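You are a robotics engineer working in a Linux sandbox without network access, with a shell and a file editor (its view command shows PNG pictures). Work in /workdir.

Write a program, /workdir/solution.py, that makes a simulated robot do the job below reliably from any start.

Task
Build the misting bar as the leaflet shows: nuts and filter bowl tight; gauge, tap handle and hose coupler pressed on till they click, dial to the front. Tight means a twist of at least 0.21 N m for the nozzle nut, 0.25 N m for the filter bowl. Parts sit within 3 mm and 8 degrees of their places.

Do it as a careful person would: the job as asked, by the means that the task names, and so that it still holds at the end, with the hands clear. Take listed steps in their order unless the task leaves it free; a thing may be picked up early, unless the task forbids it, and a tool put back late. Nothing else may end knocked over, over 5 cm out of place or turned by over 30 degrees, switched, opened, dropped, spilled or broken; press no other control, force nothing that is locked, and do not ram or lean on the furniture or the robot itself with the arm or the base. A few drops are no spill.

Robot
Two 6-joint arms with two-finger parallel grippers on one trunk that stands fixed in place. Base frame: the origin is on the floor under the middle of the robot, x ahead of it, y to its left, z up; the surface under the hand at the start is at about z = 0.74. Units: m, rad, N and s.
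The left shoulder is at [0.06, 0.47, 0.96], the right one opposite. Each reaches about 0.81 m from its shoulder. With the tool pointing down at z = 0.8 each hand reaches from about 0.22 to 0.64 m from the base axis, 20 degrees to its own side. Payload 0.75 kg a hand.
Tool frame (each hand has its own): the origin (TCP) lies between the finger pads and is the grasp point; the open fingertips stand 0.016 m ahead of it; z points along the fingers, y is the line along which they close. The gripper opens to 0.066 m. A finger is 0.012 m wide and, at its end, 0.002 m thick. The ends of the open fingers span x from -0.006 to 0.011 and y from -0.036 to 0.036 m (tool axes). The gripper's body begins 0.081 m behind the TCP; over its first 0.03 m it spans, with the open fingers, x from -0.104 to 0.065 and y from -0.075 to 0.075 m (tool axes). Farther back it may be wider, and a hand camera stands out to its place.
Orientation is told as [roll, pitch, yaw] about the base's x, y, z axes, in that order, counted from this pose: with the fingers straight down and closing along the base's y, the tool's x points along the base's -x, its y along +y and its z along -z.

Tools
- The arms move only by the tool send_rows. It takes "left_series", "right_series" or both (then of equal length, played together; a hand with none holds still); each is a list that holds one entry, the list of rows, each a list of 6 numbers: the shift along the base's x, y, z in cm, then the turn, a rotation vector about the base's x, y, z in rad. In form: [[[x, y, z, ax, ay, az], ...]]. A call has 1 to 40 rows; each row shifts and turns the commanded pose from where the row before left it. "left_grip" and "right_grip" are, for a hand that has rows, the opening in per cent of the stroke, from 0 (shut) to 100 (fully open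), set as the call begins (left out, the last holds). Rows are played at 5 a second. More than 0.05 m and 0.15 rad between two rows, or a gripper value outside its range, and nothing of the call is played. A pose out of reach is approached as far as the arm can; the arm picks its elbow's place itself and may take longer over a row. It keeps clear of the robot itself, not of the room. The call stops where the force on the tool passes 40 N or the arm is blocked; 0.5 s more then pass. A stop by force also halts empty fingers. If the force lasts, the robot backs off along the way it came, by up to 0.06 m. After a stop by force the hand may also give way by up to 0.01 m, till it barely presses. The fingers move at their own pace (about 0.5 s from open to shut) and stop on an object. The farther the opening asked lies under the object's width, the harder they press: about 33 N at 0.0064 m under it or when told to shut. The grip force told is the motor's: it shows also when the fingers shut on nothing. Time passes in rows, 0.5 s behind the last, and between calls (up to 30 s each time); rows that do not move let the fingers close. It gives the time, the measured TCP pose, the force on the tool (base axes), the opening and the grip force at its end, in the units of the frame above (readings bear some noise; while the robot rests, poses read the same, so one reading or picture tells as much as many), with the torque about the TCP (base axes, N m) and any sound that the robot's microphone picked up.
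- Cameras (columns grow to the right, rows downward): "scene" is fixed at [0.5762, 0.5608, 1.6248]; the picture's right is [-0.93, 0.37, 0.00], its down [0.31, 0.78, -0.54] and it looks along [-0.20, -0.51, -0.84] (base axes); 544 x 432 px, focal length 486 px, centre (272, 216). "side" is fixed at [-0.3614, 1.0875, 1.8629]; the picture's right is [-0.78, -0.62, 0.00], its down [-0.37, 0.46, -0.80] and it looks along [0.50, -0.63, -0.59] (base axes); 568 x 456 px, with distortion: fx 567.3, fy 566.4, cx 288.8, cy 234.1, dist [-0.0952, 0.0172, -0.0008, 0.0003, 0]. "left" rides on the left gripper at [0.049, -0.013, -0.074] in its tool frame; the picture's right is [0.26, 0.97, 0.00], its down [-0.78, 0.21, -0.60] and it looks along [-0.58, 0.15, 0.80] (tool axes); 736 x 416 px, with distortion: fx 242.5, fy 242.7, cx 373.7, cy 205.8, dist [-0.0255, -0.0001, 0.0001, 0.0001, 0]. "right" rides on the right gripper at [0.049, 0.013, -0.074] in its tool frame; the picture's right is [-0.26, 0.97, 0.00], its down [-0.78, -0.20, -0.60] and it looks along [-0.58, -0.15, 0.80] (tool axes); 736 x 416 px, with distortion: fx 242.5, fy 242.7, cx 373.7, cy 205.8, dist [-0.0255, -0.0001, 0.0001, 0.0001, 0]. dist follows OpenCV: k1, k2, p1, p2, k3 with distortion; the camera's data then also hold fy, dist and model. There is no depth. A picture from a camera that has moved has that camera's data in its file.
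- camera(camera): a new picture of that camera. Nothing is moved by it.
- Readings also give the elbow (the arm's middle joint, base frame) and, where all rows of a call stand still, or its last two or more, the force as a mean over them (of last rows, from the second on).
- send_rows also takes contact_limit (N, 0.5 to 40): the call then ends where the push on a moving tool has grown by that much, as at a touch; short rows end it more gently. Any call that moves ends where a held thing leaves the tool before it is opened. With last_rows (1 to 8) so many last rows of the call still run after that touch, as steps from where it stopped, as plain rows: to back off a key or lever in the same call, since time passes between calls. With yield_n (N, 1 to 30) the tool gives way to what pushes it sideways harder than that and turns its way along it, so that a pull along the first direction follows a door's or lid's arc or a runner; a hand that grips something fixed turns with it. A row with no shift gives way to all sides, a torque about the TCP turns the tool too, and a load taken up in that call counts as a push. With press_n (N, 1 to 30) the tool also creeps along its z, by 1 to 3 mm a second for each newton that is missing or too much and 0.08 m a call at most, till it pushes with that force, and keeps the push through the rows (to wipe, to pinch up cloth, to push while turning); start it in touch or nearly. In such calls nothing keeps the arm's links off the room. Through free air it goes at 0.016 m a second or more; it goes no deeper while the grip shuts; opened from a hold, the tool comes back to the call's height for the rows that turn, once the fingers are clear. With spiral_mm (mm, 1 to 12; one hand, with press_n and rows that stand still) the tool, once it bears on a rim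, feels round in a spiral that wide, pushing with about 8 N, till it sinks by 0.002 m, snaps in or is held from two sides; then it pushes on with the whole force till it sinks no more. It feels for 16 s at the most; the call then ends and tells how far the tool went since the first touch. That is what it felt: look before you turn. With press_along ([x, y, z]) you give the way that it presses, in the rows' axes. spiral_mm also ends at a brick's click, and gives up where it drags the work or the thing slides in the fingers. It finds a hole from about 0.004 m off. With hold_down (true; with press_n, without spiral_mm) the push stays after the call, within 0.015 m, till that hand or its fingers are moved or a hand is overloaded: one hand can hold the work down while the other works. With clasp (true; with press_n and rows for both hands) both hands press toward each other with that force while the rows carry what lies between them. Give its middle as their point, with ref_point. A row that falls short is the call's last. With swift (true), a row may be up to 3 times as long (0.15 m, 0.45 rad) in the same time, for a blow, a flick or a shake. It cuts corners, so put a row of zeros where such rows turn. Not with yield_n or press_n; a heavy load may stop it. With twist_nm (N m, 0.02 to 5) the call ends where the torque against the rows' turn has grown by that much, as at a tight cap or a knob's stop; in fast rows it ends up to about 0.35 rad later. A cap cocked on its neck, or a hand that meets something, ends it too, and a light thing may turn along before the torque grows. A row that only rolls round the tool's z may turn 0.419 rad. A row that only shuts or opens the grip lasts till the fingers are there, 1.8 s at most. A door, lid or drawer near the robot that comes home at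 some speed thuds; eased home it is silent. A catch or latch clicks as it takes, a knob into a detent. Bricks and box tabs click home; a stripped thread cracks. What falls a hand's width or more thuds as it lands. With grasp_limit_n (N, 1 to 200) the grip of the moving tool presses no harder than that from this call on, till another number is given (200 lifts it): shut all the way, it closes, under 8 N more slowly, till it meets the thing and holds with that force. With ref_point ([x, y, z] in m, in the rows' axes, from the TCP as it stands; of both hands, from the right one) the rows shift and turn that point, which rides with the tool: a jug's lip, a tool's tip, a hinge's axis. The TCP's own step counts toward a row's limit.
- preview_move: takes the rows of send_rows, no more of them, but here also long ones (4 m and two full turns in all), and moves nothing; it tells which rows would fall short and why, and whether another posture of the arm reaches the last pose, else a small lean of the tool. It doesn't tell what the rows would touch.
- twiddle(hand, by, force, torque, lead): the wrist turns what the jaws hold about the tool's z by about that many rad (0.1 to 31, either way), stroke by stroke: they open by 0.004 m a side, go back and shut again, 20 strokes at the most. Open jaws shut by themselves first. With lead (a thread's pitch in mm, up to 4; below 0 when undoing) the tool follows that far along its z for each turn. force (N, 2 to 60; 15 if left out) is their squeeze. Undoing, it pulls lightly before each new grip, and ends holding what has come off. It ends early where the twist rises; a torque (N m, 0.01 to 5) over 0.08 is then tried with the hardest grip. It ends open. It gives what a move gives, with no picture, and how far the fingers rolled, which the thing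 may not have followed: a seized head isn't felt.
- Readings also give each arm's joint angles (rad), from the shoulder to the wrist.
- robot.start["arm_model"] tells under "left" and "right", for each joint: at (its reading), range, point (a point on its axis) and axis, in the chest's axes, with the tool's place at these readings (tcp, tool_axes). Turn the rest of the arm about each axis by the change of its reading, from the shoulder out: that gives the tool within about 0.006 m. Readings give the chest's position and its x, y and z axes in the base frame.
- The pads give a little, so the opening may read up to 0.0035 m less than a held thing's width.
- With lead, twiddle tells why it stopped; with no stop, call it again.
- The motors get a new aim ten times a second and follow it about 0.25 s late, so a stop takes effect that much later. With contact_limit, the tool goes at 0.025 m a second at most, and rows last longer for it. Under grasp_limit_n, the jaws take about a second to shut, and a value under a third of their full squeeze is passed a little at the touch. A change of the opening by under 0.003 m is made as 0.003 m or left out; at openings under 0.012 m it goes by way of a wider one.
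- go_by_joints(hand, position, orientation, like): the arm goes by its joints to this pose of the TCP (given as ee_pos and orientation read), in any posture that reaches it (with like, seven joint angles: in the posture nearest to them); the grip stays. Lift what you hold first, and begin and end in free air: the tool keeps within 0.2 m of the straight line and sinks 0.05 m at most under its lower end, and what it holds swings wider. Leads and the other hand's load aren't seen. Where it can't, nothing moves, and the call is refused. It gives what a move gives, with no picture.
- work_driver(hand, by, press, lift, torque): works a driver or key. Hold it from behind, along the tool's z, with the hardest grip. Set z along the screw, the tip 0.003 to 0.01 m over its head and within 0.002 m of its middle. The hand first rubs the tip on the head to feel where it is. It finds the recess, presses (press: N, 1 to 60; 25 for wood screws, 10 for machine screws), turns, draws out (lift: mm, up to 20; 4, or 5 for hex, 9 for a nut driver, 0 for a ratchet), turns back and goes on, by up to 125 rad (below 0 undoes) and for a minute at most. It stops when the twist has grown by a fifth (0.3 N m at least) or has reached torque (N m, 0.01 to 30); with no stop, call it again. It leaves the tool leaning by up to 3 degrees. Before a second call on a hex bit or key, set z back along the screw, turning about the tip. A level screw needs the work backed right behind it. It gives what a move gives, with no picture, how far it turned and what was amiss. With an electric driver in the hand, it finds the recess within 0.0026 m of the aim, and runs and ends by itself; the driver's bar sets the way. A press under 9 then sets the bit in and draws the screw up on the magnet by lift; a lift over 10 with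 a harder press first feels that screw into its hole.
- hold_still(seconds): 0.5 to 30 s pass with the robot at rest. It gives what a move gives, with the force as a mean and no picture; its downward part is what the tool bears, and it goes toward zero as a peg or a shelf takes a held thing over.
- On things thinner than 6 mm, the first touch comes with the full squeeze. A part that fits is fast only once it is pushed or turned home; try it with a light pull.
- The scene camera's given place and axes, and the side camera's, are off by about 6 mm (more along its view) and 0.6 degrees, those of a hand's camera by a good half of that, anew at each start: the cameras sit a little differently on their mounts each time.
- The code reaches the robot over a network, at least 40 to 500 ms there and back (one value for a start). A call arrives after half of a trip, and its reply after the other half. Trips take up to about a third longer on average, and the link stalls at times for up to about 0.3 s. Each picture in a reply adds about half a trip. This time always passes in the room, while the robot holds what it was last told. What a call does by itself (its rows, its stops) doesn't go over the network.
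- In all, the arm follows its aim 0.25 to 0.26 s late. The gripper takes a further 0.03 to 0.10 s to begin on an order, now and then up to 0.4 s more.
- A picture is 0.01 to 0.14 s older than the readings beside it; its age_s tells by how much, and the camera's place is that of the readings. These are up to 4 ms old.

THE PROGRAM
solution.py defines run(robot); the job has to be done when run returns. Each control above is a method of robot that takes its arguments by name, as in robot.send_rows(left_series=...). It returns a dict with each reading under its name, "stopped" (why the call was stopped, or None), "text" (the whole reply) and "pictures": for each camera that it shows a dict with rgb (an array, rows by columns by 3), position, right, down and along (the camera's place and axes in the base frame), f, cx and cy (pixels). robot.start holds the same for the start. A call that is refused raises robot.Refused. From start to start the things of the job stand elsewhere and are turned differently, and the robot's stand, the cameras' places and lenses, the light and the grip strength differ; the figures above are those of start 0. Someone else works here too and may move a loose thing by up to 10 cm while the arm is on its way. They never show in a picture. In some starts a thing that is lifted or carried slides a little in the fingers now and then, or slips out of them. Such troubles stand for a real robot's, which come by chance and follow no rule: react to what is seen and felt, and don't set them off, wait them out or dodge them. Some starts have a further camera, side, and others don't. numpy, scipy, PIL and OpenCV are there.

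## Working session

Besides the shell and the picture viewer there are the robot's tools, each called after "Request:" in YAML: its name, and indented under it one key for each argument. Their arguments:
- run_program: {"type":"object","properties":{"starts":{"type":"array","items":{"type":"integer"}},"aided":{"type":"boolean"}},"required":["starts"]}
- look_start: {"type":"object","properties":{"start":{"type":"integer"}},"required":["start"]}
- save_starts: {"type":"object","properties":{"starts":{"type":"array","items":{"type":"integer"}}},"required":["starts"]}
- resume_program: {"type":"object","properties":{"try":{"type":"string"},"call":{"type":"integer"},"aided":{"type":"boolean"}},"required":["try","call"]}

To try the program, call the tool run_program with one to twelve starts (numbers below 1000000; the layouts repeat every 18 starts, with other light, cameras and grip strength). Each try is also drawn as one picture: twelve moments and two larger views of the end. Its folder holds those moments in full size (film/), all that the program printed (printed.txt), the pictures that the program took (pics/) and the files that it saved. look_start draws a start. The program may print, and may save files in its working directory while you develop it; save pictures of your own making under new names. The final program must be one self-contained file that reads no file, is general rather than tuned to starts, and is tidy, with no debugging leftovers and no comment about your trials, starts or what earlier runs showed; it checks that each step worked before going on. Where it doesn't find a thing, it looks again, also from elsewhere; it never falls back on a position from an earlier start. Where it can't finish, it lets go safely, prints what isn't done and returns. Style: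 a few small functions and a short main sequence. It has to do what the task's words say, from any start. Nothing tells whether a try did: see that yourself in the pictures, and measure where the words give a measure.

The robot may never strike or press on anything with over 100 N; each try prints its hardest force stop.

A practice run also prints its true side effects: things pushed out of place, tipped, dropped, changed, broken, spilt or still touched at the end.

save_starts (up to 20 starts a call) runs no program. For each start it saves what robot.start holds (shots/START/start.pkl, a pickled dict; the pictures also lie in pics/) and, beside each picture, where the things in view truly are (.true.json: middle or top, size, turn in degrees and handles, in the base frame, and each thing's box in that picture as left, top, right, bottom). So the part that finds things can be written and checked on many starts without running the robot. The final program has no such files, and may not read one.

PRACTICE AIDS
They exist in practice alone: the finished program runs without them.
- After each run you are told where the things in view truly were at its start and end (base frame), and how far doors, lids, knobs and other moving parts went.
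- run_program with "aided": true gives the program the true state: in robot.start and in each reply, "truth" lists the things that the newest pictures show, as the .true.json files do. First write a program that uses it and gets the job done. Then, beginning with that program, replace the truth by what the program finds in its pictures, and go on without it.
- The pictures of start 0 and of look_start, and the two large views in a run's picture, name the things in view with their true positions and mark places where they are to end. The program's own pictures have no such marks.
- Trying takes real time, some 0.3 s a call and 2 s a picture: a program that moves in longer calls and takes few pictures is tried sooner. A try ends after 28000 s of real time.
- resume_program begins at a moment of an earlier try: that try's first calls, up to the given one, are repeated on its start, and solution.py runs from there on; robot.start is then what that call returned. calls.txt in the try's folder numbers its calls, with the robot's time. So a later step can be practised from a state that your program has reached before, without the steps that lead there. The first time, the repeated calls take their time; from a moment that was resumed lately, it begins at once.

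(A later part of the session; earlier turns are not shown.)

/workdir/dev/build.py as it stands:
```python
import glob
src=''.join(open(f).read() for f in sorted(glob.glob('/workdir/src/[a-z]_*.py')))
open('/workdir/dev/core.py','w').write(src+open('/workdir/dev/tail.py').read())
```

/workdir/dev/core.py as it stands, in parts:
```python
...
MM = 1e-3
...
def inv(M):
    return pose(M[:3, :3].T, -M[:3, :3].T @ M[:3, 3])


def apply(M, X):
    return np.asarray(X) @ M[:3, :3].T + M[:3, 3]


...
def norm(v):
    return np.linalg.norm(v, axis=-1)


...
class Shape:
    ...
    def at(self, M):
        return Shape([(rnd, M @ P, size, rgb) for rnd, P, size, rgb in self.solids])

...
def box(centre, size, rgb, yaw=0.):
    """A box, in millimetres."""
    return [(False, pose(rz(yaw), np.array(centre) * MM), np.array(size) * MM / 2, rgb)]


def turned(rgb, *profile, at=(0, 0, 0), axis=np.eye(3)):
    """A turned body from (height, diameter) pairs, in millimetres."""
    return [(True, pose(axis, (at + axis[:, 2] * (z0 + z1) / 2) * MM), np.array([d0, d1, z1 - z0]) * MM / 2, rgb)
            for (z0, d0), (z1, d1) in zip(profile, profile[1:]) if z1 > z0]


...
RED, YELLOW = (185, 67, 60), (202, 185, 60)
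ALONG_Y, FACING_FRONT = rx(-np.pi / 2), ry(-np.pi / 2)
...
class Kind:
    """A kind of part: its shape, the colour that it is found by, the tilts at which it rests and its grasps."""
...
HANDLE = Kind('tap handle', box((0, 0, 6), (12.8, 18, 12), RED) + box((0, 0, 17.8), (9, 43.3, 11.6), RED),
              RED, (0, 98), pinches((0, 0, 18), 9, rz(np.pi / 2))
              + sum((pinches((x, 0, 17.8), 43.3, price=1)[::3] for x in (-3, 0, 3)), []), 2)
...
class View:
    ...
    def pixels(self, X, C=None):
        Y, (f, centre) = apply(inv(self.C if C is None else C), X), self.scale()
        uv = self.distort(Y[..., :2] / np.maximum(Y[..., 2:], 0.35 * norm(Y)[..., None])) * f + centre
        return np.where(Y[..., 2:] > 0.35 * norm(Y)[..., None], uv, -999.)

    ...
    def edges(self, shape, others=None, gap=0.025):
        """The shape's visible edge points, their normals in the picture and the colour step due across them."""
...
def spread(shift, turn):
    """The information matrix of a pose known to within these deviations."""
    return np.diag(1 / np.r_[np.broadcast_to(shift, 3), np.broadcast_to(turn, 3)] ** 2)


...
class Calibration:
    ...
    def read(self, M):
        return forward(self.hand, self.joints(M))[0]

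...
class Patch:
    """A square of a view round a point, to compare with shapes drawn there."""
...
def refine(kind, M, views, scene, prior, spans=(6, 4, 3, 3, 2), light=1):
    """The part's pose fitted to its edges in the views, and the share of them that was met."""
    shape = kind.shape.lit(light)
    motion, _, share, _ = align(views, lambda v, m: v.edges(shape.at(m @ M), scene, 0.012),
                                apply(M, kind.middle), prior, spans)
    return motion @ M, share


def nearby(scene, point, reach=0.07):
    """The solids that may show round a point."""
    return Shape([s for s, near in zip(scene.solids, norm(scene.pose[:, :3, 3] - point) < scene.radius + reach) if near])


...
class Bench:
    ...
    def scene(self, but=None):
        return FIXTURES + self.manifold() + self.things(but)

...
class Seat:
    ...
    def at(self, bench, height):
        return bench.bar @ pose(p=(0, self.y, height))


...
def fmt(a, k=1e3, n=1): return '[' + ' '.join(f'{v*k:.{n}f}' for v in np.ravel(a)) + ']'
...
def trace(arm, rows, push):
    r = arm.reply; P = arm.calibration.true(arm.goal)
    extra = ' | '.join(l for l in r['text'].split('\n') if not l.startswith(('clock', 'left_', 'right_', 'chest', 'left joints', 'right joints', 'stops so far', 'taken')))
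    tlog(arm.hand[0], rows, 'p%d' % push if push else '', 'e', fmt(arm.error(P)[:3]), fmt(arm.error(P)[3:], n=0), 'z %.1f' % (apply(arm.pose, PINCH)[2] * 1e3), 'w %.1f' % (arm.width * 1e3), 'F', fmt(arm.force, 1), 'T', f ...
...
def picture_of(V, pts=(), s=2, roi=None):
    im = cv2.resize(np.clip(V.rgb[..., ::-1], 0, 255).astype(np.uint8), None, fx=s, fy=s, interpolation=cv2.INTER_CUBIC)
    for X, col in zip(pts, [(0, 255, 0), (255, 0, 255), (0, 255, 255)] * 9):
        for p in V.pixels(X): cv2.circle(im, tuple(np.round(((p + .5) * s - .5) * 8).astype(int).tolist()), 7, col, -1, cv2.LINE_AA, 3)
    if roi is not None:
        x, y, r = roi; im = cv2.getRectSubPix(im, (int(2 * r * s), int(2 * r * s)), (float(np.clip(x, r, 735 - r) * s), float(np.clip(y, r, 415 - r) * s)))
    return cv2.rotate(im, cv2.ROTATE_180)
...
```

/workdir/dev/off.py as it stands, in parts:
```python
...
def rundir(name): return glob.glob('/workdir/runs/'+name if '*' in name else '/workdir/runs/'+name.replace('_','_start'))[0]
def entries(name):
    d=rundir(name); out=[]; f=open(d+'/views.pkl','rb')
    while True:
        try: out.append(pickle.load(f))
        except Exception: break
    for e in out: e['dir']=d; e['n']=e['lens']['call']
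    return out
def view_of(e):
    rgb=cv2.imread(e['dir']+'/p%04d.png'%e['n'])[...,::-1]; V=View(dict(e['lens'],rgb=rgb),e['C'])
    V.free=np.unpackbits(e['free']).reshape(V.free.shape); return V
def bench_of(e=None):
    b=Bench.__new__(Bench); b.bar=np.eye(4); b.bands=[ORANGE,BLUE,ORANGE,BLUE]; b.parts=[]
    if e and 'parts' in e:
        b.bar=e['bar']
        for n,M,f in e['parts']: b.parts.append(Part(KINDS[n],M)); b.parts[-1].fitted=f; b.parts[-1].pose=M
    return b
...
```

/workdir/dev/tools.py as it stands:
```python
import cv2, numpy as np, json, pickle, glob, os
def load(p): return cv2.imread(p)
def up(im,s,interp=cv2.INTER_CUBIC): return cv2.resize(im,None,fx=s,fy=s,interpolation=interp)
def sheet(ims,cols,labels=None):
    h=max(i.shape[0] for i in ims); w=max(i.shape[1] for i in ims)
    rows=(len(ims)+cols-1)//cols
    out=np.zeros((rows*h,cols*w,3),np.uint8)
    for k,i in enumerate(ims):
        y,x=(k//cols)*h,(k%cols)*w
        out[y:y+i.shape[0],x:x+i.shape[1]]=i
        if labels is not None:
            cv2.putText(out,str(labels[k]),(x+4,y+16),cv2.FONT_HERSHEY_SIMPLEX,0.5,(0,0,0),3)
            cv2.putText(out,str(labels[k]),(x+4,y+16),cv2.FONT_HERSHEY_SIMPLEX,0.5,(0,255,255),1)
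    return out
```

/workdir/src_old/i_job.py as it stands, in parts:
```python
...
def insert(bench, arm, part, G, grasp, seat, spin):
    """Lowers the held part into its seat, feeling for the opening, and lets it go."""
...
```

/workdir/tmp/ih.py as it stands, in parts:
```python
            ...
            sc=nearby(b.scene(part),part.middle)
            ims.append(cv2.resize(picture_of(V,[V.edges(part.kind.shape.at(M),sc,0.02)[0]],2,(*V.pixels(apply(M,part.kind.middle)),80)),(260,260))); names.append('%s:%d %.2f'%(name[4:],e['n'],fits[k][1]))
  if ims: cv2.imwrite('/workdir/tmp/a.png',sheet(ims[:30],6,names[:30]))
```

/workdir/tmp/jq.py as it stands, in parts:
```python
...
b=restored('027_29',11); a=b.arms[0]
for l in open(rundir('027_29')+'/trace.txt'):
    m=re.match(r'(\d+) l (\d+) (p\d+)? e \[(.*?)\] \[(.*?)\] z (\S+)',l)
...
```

View /workdir/tmp/a.png

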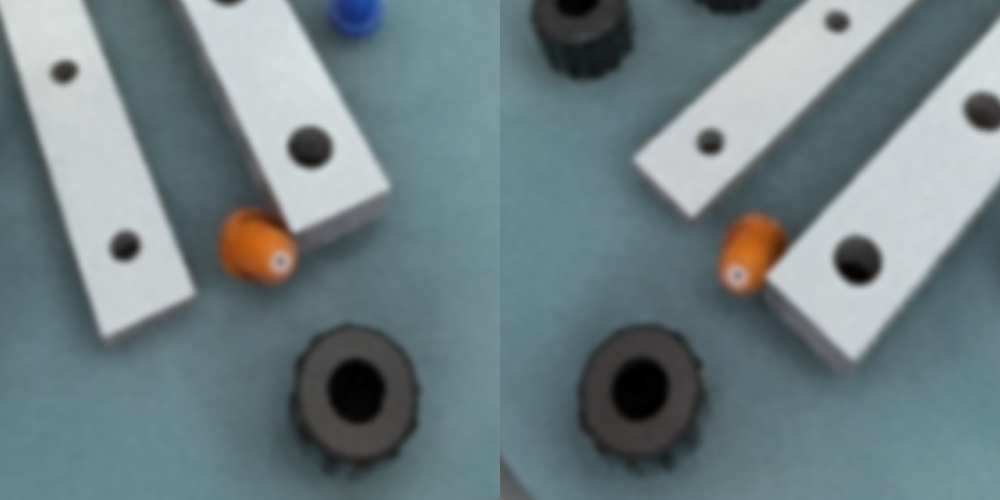

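```bash
cd /workdir/tmp; cat > ih5.py <<'E'
import sys; sys.path.insert(0,'/workdir/dev')
from off import *
R={**pickle.load(open('ihA.pkl','rb')),**pickle.load(open('ihB.pkl','rb'))}
desc=lambda c:'s%.2f g%.2f G%4.0f d[%4.1f %4.1f %5.2f]'%(*c['f'][:2],c['c'][0],c['d'][0]*1e3,c['d'][2]*1e3,c['d'][4])
def tries(name,n):
    k=0
    for l in open(rundir(name)+'/notes.txt'):
        if int(l.split()[0])<n: continue
        if 'sunk' in l: k+=1
        if 'sighted' in l or 'SETBACK' in l or ' direct ' in l or ' detour ' in l: return k
T=float(sys.argv[1])
for key,(name,M0,C) in R.items():
    c=C[:2] if max(x['shown'] for x in C[:2])>=T else C
    top=max(x['c'][0] for x in c)
    new=max(c,key=lambda x:x['shown']+x['c'][0]/top+0.05*(x is C[0])-0.5*norm(x['d'][3:])-15*norm(x['d'][:3]))
    c=C[:2] if max(x['shown'] for x in C[:2])>=.45 else C
    old=max(c,key=lambda x:x['shown']+0.1*(x is C[0]))
    t=tries(*key)
    if new is not old or t>1 or new is not C[0]: print(key[0],key[1],name[:10].ljust(10),'tries',t,'F',desc(C[0]),'|old', desc(old) if old is not C[0] else 'F','|new',desc(new) if new is not C[0] and new is not old else 'F' if new is C[0] else 'same')
E
python ih5.py 0.35
```

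```text
029_37 33 tip strain tries 1 F s0.48 g0.70 G 204 d[-0.3  0.5 -0.00] |old F |new s0.53 g0.77 G 215 d[-0.2  0.4 -0.05]
029_37 59 tip strain tries 1 F s0.39 g0.70 G 205 d[ 0.2  0.1 -0.00] |old s0.55 g0.79 G 221 d[ 0.4 -0.2 -0.07] |new same
029_37 84 tip strain tries 1 F s0.52 g0.65 G 208 d[ 0.0 -0.6 -0.00] |old F |new s0.61 g0.68 G 211 d[-0.1 -0.2 -0.04]
029_37 109 tip strain tries 1 F s0.54 g0.60 G 190 d[-0.9 -0.5 -0.00] |old s0.64 g0.62 G 195 d[-1.3  0.3 -0.04] |new same
029_37 621 sealing ri tries 1 F s0.58 g0.90 G 209 d[-1.1 -2.4 -0.01] |old F |new s0.65 g0.91 G 208 d[-1.3 -2.2 -0.03]
029_37 887 tap handle tries 1 F s0.39 g0.83 G 185 d[-0.6  0.4  0.00] |old F |new s0.45 g0.86 G 187 d[-0.9 -0.2  0.04]
029_38 33 tip strain tries 1 F s0.49 g0.54 G 164 d[-0.1 -0.0 -0.00] |old F |new s0.53 g0.62 G 181 d[ 0.1 -0.1 -0.07]
029_38 57 tip strain tries 1 F s0.49 g0.50 G 165 d[-0.8  0.2 -0.00] |old F |new s0.55 g0.51 G 167 d[-1.0  0.5 -0.02]
029_38 187 blue nozzl tries 0 F s0.45 g0.75 G 245 d[-0.4  0.3  0.00] |old s0.58 g0.78 G 240 d[-2.4  3.8 -0.31] |new F
029_38 697 sealing ri tries 1 F s0.80 g0.87 G 199 d[ 0.1 -0.8 -0.01] |old F |new s0.86 g0.87 G 200 d[ 0.1 -0.4 -0.01]
029_38 743 filter bow tries 1 F s0.43 g0.41 G 284 d[ 0.9  2.0 -0.00] |old s0.55 g0.43 G 295 d[ 1.5  3.5 -0.04] |new same
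029_38 918 hose coupl tries 1 F s0.53 g0.78 G 309 d[-0.9  0.9  0.00] |old s0.68 g0.79 G 305 d[-1.2  2.2  0.04] |new same
029_39 88 tip strain tries 2 F s0.68 g0.62 G 205 d[-0.8  0.9  0.00] |old F |new F
029_39 165 blue nozzl tries 11 F s0.39 g0.77 G 222 d[-0.5 -0.3  0.00] |old s0.52 g0.79 G 193 d[ 4.0 -0.1 -0.44] |new F
029_41 62 tip strain tries 1 F s0.56 g0.69 G 222 d[-1.1 -0.5  0.00] |old F |new s0.64 g0.71 G 226 d[-1.2 -0.1 -0.02]
029_41 111 tip strain tries 1 F s0.58 g0.63 G 192 d[-0.0  0.3 -0.00] |old F |new s0.63 g0.67 G 198 d[ 0.1  0.2 -0.03]
029_41 548 sealing ri tries 1 F s0.68 g0.87 G 202 d[-1.8 -1.4 -0.01] |old s0.80 g0.89 G 207 d[-2.1 -0.6 -0.02] |new same
029_41 728 tap handle tries 1 F s0.22 g0.89 G 194 d[ 0.5 -0.2 -0.00] |old s0.40 g0.93 G 184 d[-2.7  7.0 -0.49] |new F
029_43 33 tip strain tries 1 F s0.45 g0.64 G 183 d[-0.3  0.3 -0.00] |old F |new s0.54 g0.69 G 197 d[-0.3  0.3 -0.06]
029_43 108 tip strain tries 1 F s0.56 g0.62 G 198 d[ 0.1 -0.4 -0.00] |old F |new s0.63 g0.65 G 199 d[-0.0 -0.1 -0.04]
029_43 203 orange noz tries 1 F s0.22 g0.87 G 305 d[ 0.1 -0.5 -0.00] |old s0.33 g0.88 G 312 d[ 0.3 -1.5 -0.05] |new same
029_43 583 sealing ri tries 1 F s0.86 g0.88 G 181 d[-0.6 -1.4 -0.00] |old F |new s0.94 g0.90 G 185 d[-0.6 -0.2  0.01]
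029_43 802 tap handle tries 1 F s0.42 g0.90 G 311 d[-0.4  1.0 -0.00] |old s0.81 g0.86 G 318 d[ 0.5 -0.2 -0.22] |new same
029_43 832 tap handle tries 1 F s0.40 g0.88 G 301 d[ 0.2  1.1 -0.00] |old s0.75 g0.90 G 300 d[-0.0  3.2  0.05] |new same
029_43 851 tap handle tries 3 F s0.35 g0.80 G 174 d[-0.7 -1.4 -0.00] |old F |new F
029_44 41 tip strain tries 1 F s0.47 g0.67 G 200 d[-1.4  0.4 -0.00] |old s0.58 g0.76 G 216 d[-1.4  0.3 -0.07] |new same
029_44 63 tip strain tries 1 F s0.45 g0.67 G 200 d[ 0.1  0.2 -0.00] |old s0.60 g0.75 G 215 d[ 0.3  0.1 -0.07] |new same
029_44 85 tip strain tries 1 F s0.45 g0.66 G 199 d[ 0.1 -0.2 -0.00] |old s0.60 g0.75 G 216 d[ 0.4 -0.5 -0.07] |new same
029_44 549 sealing ri tries 1 F s0.38 g0.73 G 142 d[-1.7  0.9  0.01] |old s0.57 g0.77 G 152 d[-0.9  0.7  0.03] |new same
029_44 747 tap handle tries 1 F s0.14 g0.49 G 165 d[-0.3 -0.1  0.00] |old s0.78 g0.86 G 281 d[ 1.9  5.9  0.11] |new same
029_44 768 tap handle tries 12 F s0.28 g0.81 G 170 d[-0.9 -0.5 -0.00] |old s0.41 g0.66 G 141 d[-1.9 -3.9 -0.46] |new s0.40 g0.87 G 176 d[-2.4  0.5  0.04]
029_44 897 tap handle tries 11 F s0.25 g0.89 G 198 d[-0.6  0.2  0.00] |old s0.39 g0.93 G 194 d[-2.8  4.2 -0.41] |new F
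029_44 1021 tap handle tries 2 F s0.40 g0.89 G 165 d[-1.0 -0.0  0.00] |old F |new F
029_45 36 tip strain tries 1 F s0.48 g0.67 G 204 d[-0.1  0.3 -0.00] |old s0.60 g0.77 G 219 d[ 0.2  0.1 -0.07] |new same
029_45 60 tip strain tries 1 F s0.42 g0.62 G 197 d[-0.2  0.0 -0.00] |old F |new s0.50 g0.64 G 199 d[-0.1  0.3 -0.06]
029_45 82 tip strain tries 1 F s0.55 g0.62 G 198 d[ 0.0 -0.4 -0.00] |old F |new s0.63 g0.64 G 200 d[ 0.1 -0.2 -0.04]
029_45 110 tip strain tries 1 F s0.46 g0.54 G 145 d[-0.0 -0.4 -0.00] |old s0.62 g0.55 G 145 d[-0.4  0.0 -0.03] |new same
029_45 217 nozzle nut tries 2 F s0.64 g0.57 G 332 d[-0.2 -1.0  0.00] |old F |new F
029_45 647 sealing ri tries 1 F s0.43 g0.83 G 177 d[-2.4 -0.0  0.00] |old F |new s0.49 g0.85 G 185 d[-1.7 -0.8  0.04]
029_45 940 tap handle tries 8 F s0.22 g0.88 G 199 d[-0.4 -0.7 -0.00] |old s0.40 g0.91 G 206 d[-1.2 -0.7  0.05] |new same
029_46 33 tip strain tries 1 F s0.49 g0.67 G 199 d[ 0.5 -0.2 -0.00] |old F |new s0.56 g0.74 G 214 d[ 0.7 -0.4 -0.05]
029_46 80 tip strain tries 1 F s0.57 g0.70 G 221 d[-0.0 -0.6  0.00] |old F |new s0.64 g0.72 G 227 d[-0.2 -0.2 -0.04]
029_46 796 tap handle tries 1 F s0.67 g0.85 G 292 d[ 0.8  0.6 -0.00] |old s0.78 g0.83 G 293 d[ 1.5 -0.6 -0.14] |new F
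029_46 818 tap handle tries 11 F s0.20 g0.85 G 192 d[-0.5 -0.4  0.00] |old s0.41 g0.91 G 176 d[-2.7  5.1 -0.55] |new F
029_46 944 tap handle tries 11 F s0.27 g0.88 G 201 d[ 0.0 -0.2  0.00] |old s0.38 g0.89 G 199 d[-0.3  0.5  0.13] |new F
029_46 1074 tap handle tries 5 F s0.36 g0.84 G 183 d[-1.3 -0.9  0.00] |old F |new F
029_46 1136 hose coupl tries 1 F s0.49 g0.80 G 323 d[-0.4  0.3 -0.00] |old s0.64 g0.82 G 319 d[-0.8  2.6  0.05] |new same
029_47 33 tip strain tries 1 F s0.46 g0.64 G 193 d[ 0.2  0.6 -0.00] |old s0.60 g0.73 G 208 d[ 0.2  0.5 -0.07] |new same
029_47 60 tip strain tries 1 F s0.53 g0.62 G 198 d[ 0.2 -0.2 -0.00] |old F |new s0.59 g0.64 G 201 d[ 0.1  0.2 -0.04]
029_47 600 filter scr tries 1 F s0.33 g0.46 G 180 d[-0.8  1.3 -0.00] |old s0.71 g0.60 G 217 d[-0.6  0.5  0.12] |new same
029_50 34 tip strain tries 1 F s0.46 g0.52 G 160 d[-0.5 -0.1 -0.00] |old F |new s0.52 g0.56 G 171 d[-0.8  0.5 -0.06]
029_50 86 tip strain tries 1 F s0.64 g0.57 G 190 d[ 1.3 -0.3 -0.00] |old F |new s0.72 g0.60 G 196 d[ 1.1  0.3 -0.03]
029_50 212 blue nozzl tries 1 F s0.43 g0.84 G 275 d[-0.4 -0.6 -0.00] |old s0.54 g0.85 G 273 d[-0.9  0.7  0.01] |new F
029_50 452 nozzle nut tries 1 F s0.71 g-0.01 G  -0 d[ 0.0 -0.2 -0.00] |old F |new s0.59 g-0.02 G  -7 d[-0.2 -0.4 -0.04]
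029_50 738 sealing ri tries 1 F s0.53 g0.89 G 199 d[-1.1 -1.8 -0.01] |old s0.64 g0.90 G 202 d[-1.3 -1.8 -0.04] |new same
029_50 1006 hose coupl tries 1 F s0.56 g0.77 G 322 d[ 0.0  0.5  0.00] |old s0.71 g0.80 G 320 d[-0.2  1.8  0.04] |new same
029_52 34 tip strain tries 1 F s0.44 g0.66 G 194 d[-0.4  0.1 -0.00] |old s0.56 g0.74 G 209 d[-0.2 -0.2 -0.07] |new same
029_52 222 blue nozzl tries 2 F s0.50 g0.80 G 246 d[ 0.0  0.8  0.00] |old F |new F
029_52 650 sealing ri tries 1 F s0.42 g0.85 G 180 d[ 0.1 -1.0  0.00] |old s0.72 g0.91 G 201 d[ 0.5 -2.9 -0.01] |new same
029_52 672 filter scr tries 3 F s0.64 g0.54 G 219 d[-0.2 -0.7 -0.00] |old F |new F
029_52 713 filter bow tries 1 F s0.39 g0.34 G 249 d[-2.5 -1.0 -0.00] |old s0.49 g0.34 G 246 d[-0.7 -2.3 -0.06] |new same
029_53 35 tip strain tries 1 F s0.48 g0.60 G 190 d[-1.2  0.5  0.00] |old s0.58 g0.62 G 192 d[-1.5  0.9 -0.03] |new same
029_53 61 tip strain tries 1 F s0.62 g0.65 G 207 d[-0.6 -0.2  0.00] |old F |new s0.70 g0.66 G 210 d[-1.2  0.8 -0.03]
029_53 108 tip strain tries 1 F s0.65 g0.49 G 161 d[ 0.4  0.1  0.00] |old F |new s0.73 g0.51 G 162 d[-0.3  1.1 -0.01]
029_53 201 blue nozzl tries 1 F s0.37 g0.83 G 262 d[ 0.1  0.7 -0.00] |old s0.53 g0.82 G 262 d[-0.0  0.9  0.00] |new F
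029_53 581 nozzle nut tries 2 F s0.90 g0.75 G 416 d[-1.2  0.4 -0.00] |old F |new F
029_53 1009 hose coupl tries 1 F s0.66 g0.74 G 298 d[-0.0  1.2  0.01] |old s0.76 g0.74 G 299 d[ 0.2  1.6  0.04] |new same
027_15 80 tip strain tries 2 F s0.70 g0.70 G 215 d[-0.0  0.6 -0.00] |old F |new F
027_15 216 orange noz tries 0 F s0.04 g0.55 G 167 d[ 0.4  0.4 -0.00] |old s0.32 g0.45 G 149 d[ 4.0 -5.8  0.44] |new s0.15 g0.83 G 283 d[ 5.2  0.8 -0.01]
027_15 249 orange noz tries 0 F s0.39 g0.85 G 276 d[ 1.8  0.6 -0.00] |old s0.50 g0.85 G 271 d[ 2.6 -0.7 -0.13] |new F
027_15 1016 gauge      tries 2 F s0.90 g0.34 G 184 d[-0.8 -0.9 -0.01] |old F |new F
027_15 1061 tap handle tries 1 F s0.68 g0.96 G 343 d[ 0.3 -0.4 -0.00] |old s0.79 g0.96 G 346 d[ 0.5 -0.5 -0.08] |new same
027_15 1172 hose coupl tries 1 F s0.74 g0.76 G 307 d[ 0.0  0.4  0.01] |old F |new s0.82 g0.77 G 307 d[ 0.2  0.8  0.04]
```

```bash
cd /workdir/tmp; cat > ih6.py <<'E'
import sys; sys.path.insert(0,'/workdir/dev')
from off import *
R={**pickle.load(open('ihA.pkl','rb')),**pickle.load(open('ihB.pkl','rb'))}
ims=[];names=[]
for name,n in [('029_37',887),('029_38',886),('029_47',814),('029_53',972),('029_41',728),('029_43',851),('029_44',768),('029_44',897),('029_45',940),('029_46',818),('029_46',944),('029_46',1074)]:
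    e=[e for e in entries(name) if e['n']==n and e['what']=='look'][0]; V=view_of(e); b=bench_of(e); _,M0,C=R[name,n]
    part=[p for p in b.parts if p.kind is HANDLE][0]; sc=nearby(b.scene(part),part.middle)
    tool=V.C@inv(e['mount'])
    ims.append(cv2.resize(picture_of(V,[V.edges(HANDLE.shape.at(M0),sc,0.02)[0]],3,(*V.pixels(apply(M0,HANDLE.middle)),70)),(380,380))); names.append('%s:%d lean %.0f'%(name[4:],n,np.degrees(np.arcsin((inv(tool)@M0)[0,2]))))
cv2.imwrite('a.png',sheet(ims,4,names))
E
python ih6.py
```

```text
(no output)
```

View /workdir/tmp/a.png

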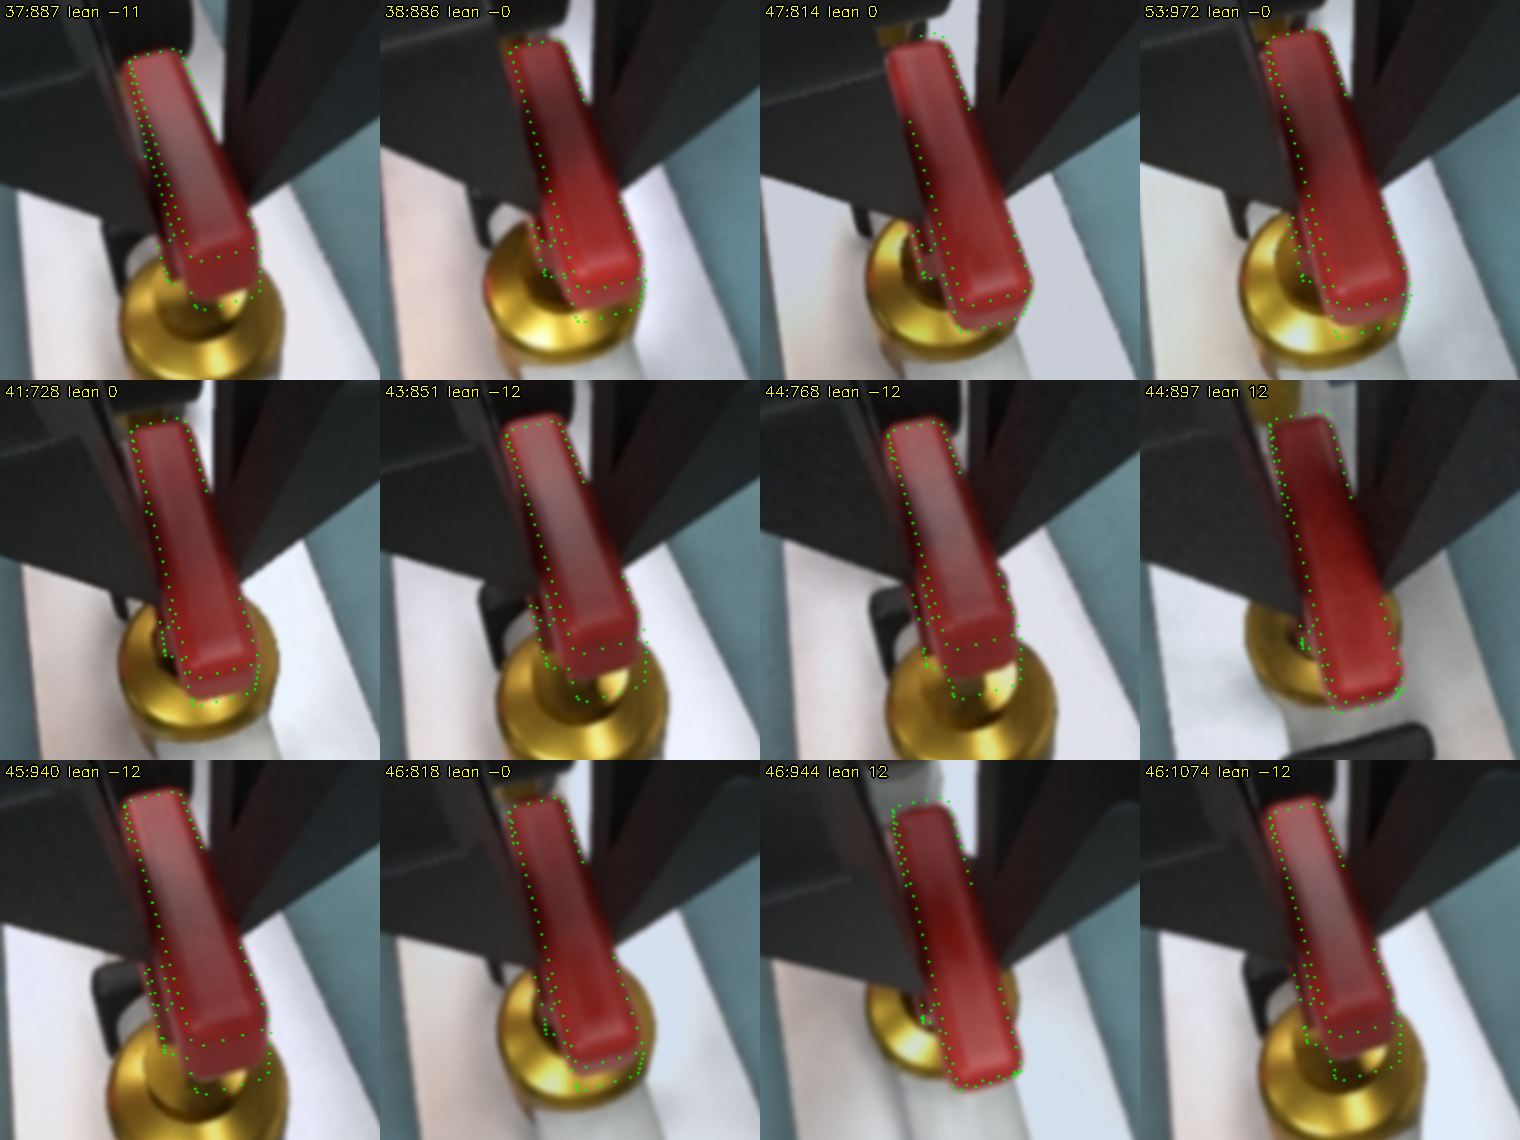

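```bash
cd /workdir/tmp; grep -h -A14 '"tap handle"' ../shots/4/pics/*scene*.true.json ../shots/4/*scene*.true.json 2>/dev/null | tr -d ' \n' | cut -c1-400; echo; cat > hd.py <<'E'
import sys; sys.path.insert(0,'/workdir/dev')
from off import *
ims=[];names=[]
for name in ('029_37','029_47','029_53'):
    ns=[int(l.split()[0]) for l in open(rundir(name)+'/trace.txt') if 'fit tap handle' in l]
    E={e['n']:e for e in entries(name) if e['what']=='look'}
    for n in sorted(set(ns))[:8]:
        e=E[n]; V=view_of(e); b=bench_of(e); part=[p for p in b.parts if p.kind is HANDLE][0]; sc=nearby(b.scene(part),part.middle)
        M,s=refine(HANDLE,part.pose,[V],sc,spread(2*MM,.05))
        ims.append(cv2.resize(picture_of(V,[V.edges(HANDLE.shape.at(M),sc,0.02)[0]],3,(*V.pixels(apply(M,HANDLE.middle)),62)),(300,300))); names.append('%s:%d %.2f'%(name[4:],n,s))
cv2.imwrite('a.png',sheet(ims[:16],4,names))
E
python hd.py
```

```text
(no output)
```

View /workdir/tmp/a.png

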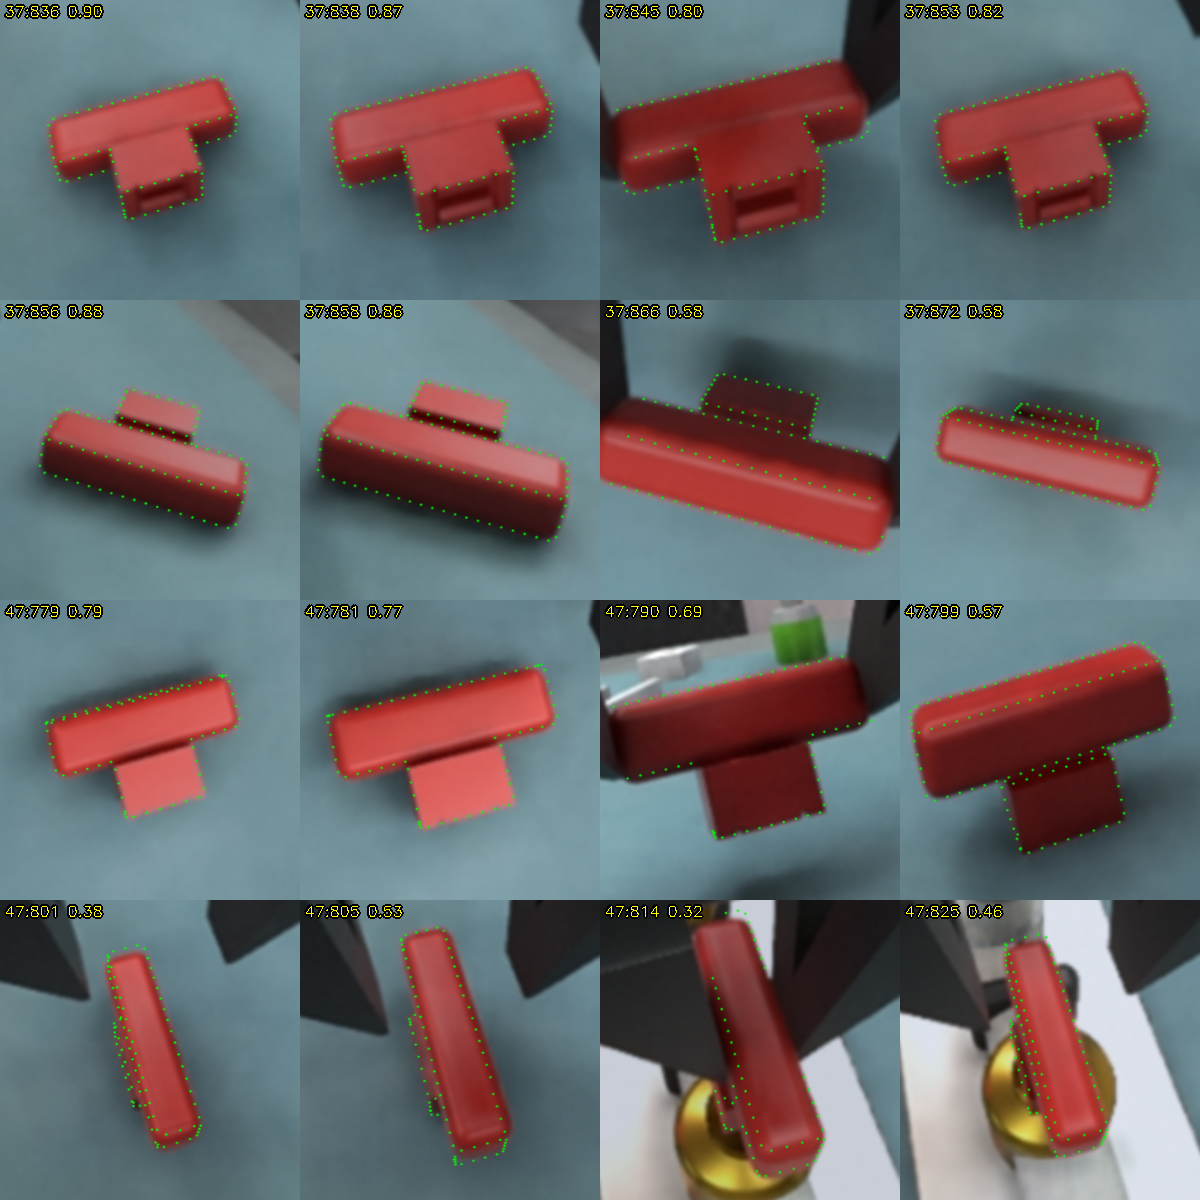

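```bash
cd /workdir/tmp; cat > hd2.py <<'E'
import sys; sys.path.insert(0,'/workdir/dev')
from off import *
D=[]
for s in (37,38,41,43,44,45,46,47,50,52,53):
    name='029_%d'%s
    ns=sorted(set(int(l.split()[0]) for l in open(rundir(name)+'/trace.txt') if 'fit tap handle' in l))
    E={e['n']:e for e in entries(name) if e['what']=='look'}
    direct=[int(l.split()[0]) for l in open(rundir(name)+'/notes.txt') if 'tap handle direct' in l][-1 if s==43 else 0]
    for k,n in enumerate([ns[1]]+[n for n in ns if n>direct][:3]):
        e=E[n]; V=view_of(e); b=bench_of(e); part=[p for p in b.parts if p.kind is HANDLE][0]; sc=nearby(b.scene(part),part.middle)
        light=Patch(V,part.middle,1.2*HANDLE.extent,sc).light(HANDLE.shape.at(part.pose))
        M,_=refine(HANDLE,part.pose,[V],sc,spread(2*MM,.02),light=light)
        D.append((s,k,V,sc,part.pose,M,light))
def make(L,r,z0,z1,w):
    s=box((0,0,6),(12.8,18,12),RED)
    if r==0: s+=box((0,0,(z0+z1)/2),(w,L,z1-z0),RED)
    else:
        s+=box((0,0,(z0+z1)/2),(w,L-2*r,z1-z0),RED)+box((0,0,(z0+z1)/2),(w,L,z1-z0-2*r),RED)
        for y in (-1,1):
            for z in (z0+r,z1-r): s+=turned(RED,(-w/2,2*r),(w/2,2*r),at=(0,y*(L/2-r),z),axis=FACING_FRONT)
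    return Kind('h',s,RED,(0,),[],2)
def score(p,verbose=False):
    K=make(*p); out=[]
    for s,k,V,sc,M0,M,light in D:
        F,sh=refine(K,M,[V],sc,spread(1.5*MM,.012),(4,3,3,2),light); out.append((k,sh,(inv(M0)@F)[1,3]*np.sign(apply(inv(M0),V.C[:3,3])[1]),(inv(M0)@F)[2,3]))
    o=np.array(out)
    print(p,' '.join('%.2f'%o[o[:,0]==k,1].mean() for k in range(4)),'dy',fmt(o[o[:,0]==3,2]),flush=True)
for p in eval(sys.argv[1]): score(p)
E
python hd2.py "[(43.3,0,12,23.6,9),(43.3,2.5,12,23.6,9),(44,2.5,12,24,9),(44,3,12,24,9),(44,2,12,24,9),(44,2.5,12,24,8.5),(44,2.5,12,24,9.5),(43.5,2,12,23.6,9),(42.5,0,12,23.6,9),(42,0,12.5,23.3,9),(44,2.5,12.5,24,9),(44,2.5,12,23.5,9)]"
```

```text
(43.3, 0, 12, 23.6, 9) 0.71 0.47 0.45 0.34 dy [-1.0 -0.3 0.6 -0.4 -0.5 -0.9 -0.4 -0.8 -0.7 0.6 -0.3]
(43.3, 2.5, 12, 23.6, 9) 0.76 0.52 0.49 0.33 dy [-0.6 -0.7 0.4 -0.9 -0.7 -0.6 -0.9 -0.8 -0.7 0.2 -0.6]
(44, 2.5, 12, 24, 9) 0.76 0.50 0.50 0.35 dy [-0.6 -1.1 -0.0 -1.6 -1.4 -0.5 -1.3 -1.0 -1.0 -0.1 -0.9]
(44, 3, 12, 24, 9) 0.77 0.52 0.51 0.35 dy [-0.4 -0.8 0.3 -1.3 -1.1 -0.2 -1.1 -1.0 -1.0 0.0 -0.8]
(44, 2, 12, 24, 9) 0.76 0.49 0.48 0.34 dy [-0.7 -1.2 0.2 -1.6 -1.3 -0.6 -1.4 -1.0 -0.9 0.2 -1.1]
(44, 2.5, 12, 24, 8.5) 0.77 0.44 0.46 0.30 dy [-0.6 -1.0 -0.1 -1.4 -1.4 -0.5 -1.2 -0.9 -0.9 0.0 -0.8]
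(44, 2.5, 12, 24, 9.5) 0.75 0.57 0.56 0.37 dy [-0.9 -1.0 -0.0 -1.7 -1.5 -0.8 -1.3 -1.0 -0.8 -0.1 -1.0]
(43.5, 2, 12, 23.6, 9) 0.76 0.51 0.50 0.33 dy [-0.4 -0.9 0.2 -1.0 -1.2 -0.6 -1.0 -0.9 -0.8 -0.0 -0.7]
(42.5, 0, 12, 23.6, 9) 0.74 0.50 0.47 0.33 dy [-0.7 0.0 1.1 -0.9 -0.4 -0.8 -0.9 -0.4 -0.3 0.8 -0.5]
(42, 0, 12.5, 23.3, 9) 0.66 0.51 0.47 0.33 dy [-0.3 -0.6 0.6 -1.1 -0.9 -0.0 -0.7 -0.3 -0.3 0.3 -0.4]
(44, 2.5, 12.5, 24, 9) 0.71 0.50 0.51 0.34 dy [-0.6 -0.9 0.2 -1.2 -1.0 -0.3 -1.1 -1.1 -0.9 0.1 -0.8]
(44, 2.5, 12, 23.5, 9) 0.74 0.50 0.49 0.35 dy [-0.5 -1.0 0.1 -1.3 -1.1 -0.4 -1.2 -1.1 -1.0 -0.1 -0.9]
```

```bash
cd /workdir/tmp; python - <<'E'
s=open('hd2.py').read()
s=s.replace("    if r==0:","""    if r<0:
        r=-r; size=np.array([w,L,z1-z0]); c=np.array([0,0,(z0+z1)/2]); core_=size-2*r
        for k,axis in enumerate((FACING_FRONT,ALONG_Y,np.eye(3))):
            s+=box(c,core_+2*r*np.eye(3)[k],RED)
            for a,b in product((-.5,.5),(-.5,.5)):
                s+=turned(RED,(-core_[k]/2-ex*r,2*r),(core_[k]/2+ex*r,2*r),at=c+core_*np.roll([0,a,b],k),axis=axis)
    elif r==0:""").replace("def make(L,r,z0,z1,w):","def make(L,r,z0,z1,w,ex=0):")
open('hd2.py','w').write(s)
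E
python hd2.py "[(43.3,0,12,23.6,9.6),(42.5,0,12,23.6,9.6),(43.3,2.5,12,23.6,10),(43.3,3,12,23.6,9.6),(44,-2.5,12,24,10),(44,-2.5,12,24,10,.5),(44,-2,12,24,10),(44,-3,12,24,10),(44,-3,12,24,10,.5),(44,-2.5,12,24,10.5)]"
```

```text
(43.3, 0, 12, 23.6, 9.6) 0.72 0.54 0.53 0.36 dy [-1.6 -0.3 0.5 -0.5 -0.8 -1.2 -0.5 -0.7 -0.7 0.6 -0.3]
(42.5, 0, 12, 23.6, 9.6) 0.73 0.58 0.56 0.36 dy [-1.0 0.1 0.5 -1.1 -0.9 -1.0 -1.1 -0.4 -0.3 0.9 -0.7]
(43.3, 2.5, 12, 23.6, 10) 0.75 0.69 0.66 0.46 dy [-0.9 -0.7 0.4 -1.0 -1.1 -0.8 -0.9 -0.6 -0.5 0.2 -0.7]
(43.3, 3, 12, 23.6, 9.6) 0.74 0.58 0.58 0.35 dy [-0.7 -0.5 0.5 -0.9 -0.8 -0.8 -0.7 -0.7 -0.6 0.2 -0.7]
(44, -2.5, 12, 24, 10) 0.68 0.58 0.63 0.45 dy [-0.3 -1.1 0.3 -1.0 -1.0 -0.4 -1.2 -0.1 -0.1 -0.1 -0.8]
(44, -2.5, 12, 24, 10, 0.5) 0.73 0.59 0.63 0.47 dy [-0.5 -1.2 0.1 -1.3 -1.4 -0.6 -1.3 -0.1 0.1 -0.1 -0.7]
(44, -2, 12, 24, 10) 0.70 0.59 0.62 0.45 dy [-0.5 -1.3 -0.1 -1.4 -1.5 -0.4 -1.3 0.3 -0.1 -0.4 -1.0]
(44, -3, 12, 24, 10) 0.66 0.53 0.59 0.42 dy [-0.2 -0.9 0.3 -1.0 -0.8 0.1 -1.0 0.2 0.2 0.1 -0.5]
(44, -3, 12, 24, 10, 0.5) 0.72 0.57 0.63 0.47 dy [-0.3 -1.0 0.1 -1.2 -1.3 -0.3 -1.2 0.1 0.1 -0.1 -0.6]
(44, -2.5, 12, 24, 10.5) 0.71 0.72 0.73 0.53 dy [-0.3 -1.3 -0.1 -1.8 -1.4 -0.6 -1.4 -0.1 -0.0 -0.2 -1.0]
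```

```bash
cd /workdir/tmp; python - <<'E'
s=open('hd2.py').read()
s=s.replace("def make(L,r,z0,z1,w,ex=0):","def make(L,r,z0,z1,w,hx=12.8,hy=18,ex=0):").replace("(12.8,18,12)","(hx,hy,12)")
open('hd2.py','w').write(s)
E
python hd2.py "[(43.3,2.5,12,23.6,10.4),(43.6,2.5,12,23.8,10.2),(44,3,12,24,10.2),(43,2.5,12,23.6,10.2),(43.3,2,12,23.6,10.2),(43.3,3,12,23.6,10.2),(43.3,2.5,12,23.6,10.2,13.4),(43.3,2.5,12,23.6,10.2,12.2),(43.3,2.5,12,23.6,10.2,12.8,17.4),(43.3,2.5,12,23.6,10.2,12.8,18.6),(43.3,2.5,12.5,23.6,10.2)]"
```

```text
(43.3, 2.5, 12, 23.6, 10.4) 0.74 0.72 0.69 0.49 dy [-0.8 -0.7 0.2 -1.4 -1.1 -1.4 -1.0 -0.9 -0.7 0.2 -0.7]
(43.6, 2.5, 12, 23.8, 10.2) 0.77 0.70 0.70 0.49 dy [-0.7 -0.6 0.2 -1.4 -1.2 -1.1 -1.1 -0.7 -0.6 0.2 -0.6]
(44, 3, 12, 24, 10.2) 0.77 0.71 0.70 0.49 dy [-0.8 -0.7 0.1 -1.5 -1.2 -0.7 -1.2 -0.8 -0.7 0.2 -0.8]
(43, 2.5, 12, 23.6, 10.2) 0.74 0.72 0.68 0.47 dy [-0.6 -0.4 0.5 -1.2 -0.9 -1.1 -0.8 -0.5 -0.4 0.5 -0.4]
(43.3, 2, 12, 23.6, 10.2) 0.77 0.71 0.69 0.49 dy [-0.8 -0.6 0.2 -1.3 -1.2 -1.1 -1.1 -0.6 -0.6 0.2 -0.7]
(43.3, 3, 12, 23.6, 10.2) 0.74 0.73 0.69 0.47 dy [-0.7 -0.3 0.5 -1.1 -0.9 -0.2 -0.8 -0.6 -0.5 0.5 -0.6]
(43.3, 2.5, 12, 23.6, 10.2, 13.4) 0.76 0.70 0.68 0.46 dy [-0.5 -0.5 0.3 -1.2 -1.0 -1.1 -0.9 -0.6 -0.5 0.4 -0.5]
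(43.3, 2.5, 12, 23.6, 10.2, 12.2) 0.73 0.71 0.66 0.50 dy [-0.8 -0.6 0.3 -1.3 -1.0 -1.0 -0.9 -0.6 -0.6 0.3 -0.7]
(43.3, 2.5, 12, 23.6, 10.2, 12.8, 17.4) 0.71 0.73 0.71 0.49 dy [-0.4 -0.6 0.3 -1.4 -1.1 -0.9 -0.9 -0.6 -0.6 0.4 -0.6]
(43.3, 2.5, 12, 23.6, 10.2, 12.8, 18.6) 0.73 0.72 0.68 0.48 dy [-0.7 -0.6 0.3 -1.3 -1.0 -1.3 -0.9 -0.6 -0.5 0.4 -0.6]
(43.3, 2.5, 12.5, 23.6, 10.2) 0.72 0.73 0.70 0.48 dy [-0.8 -0.4 0.5 -1.1 -0.8 -1.1 -0.8 -0.6 -0.5 0.5 -0.6]
```

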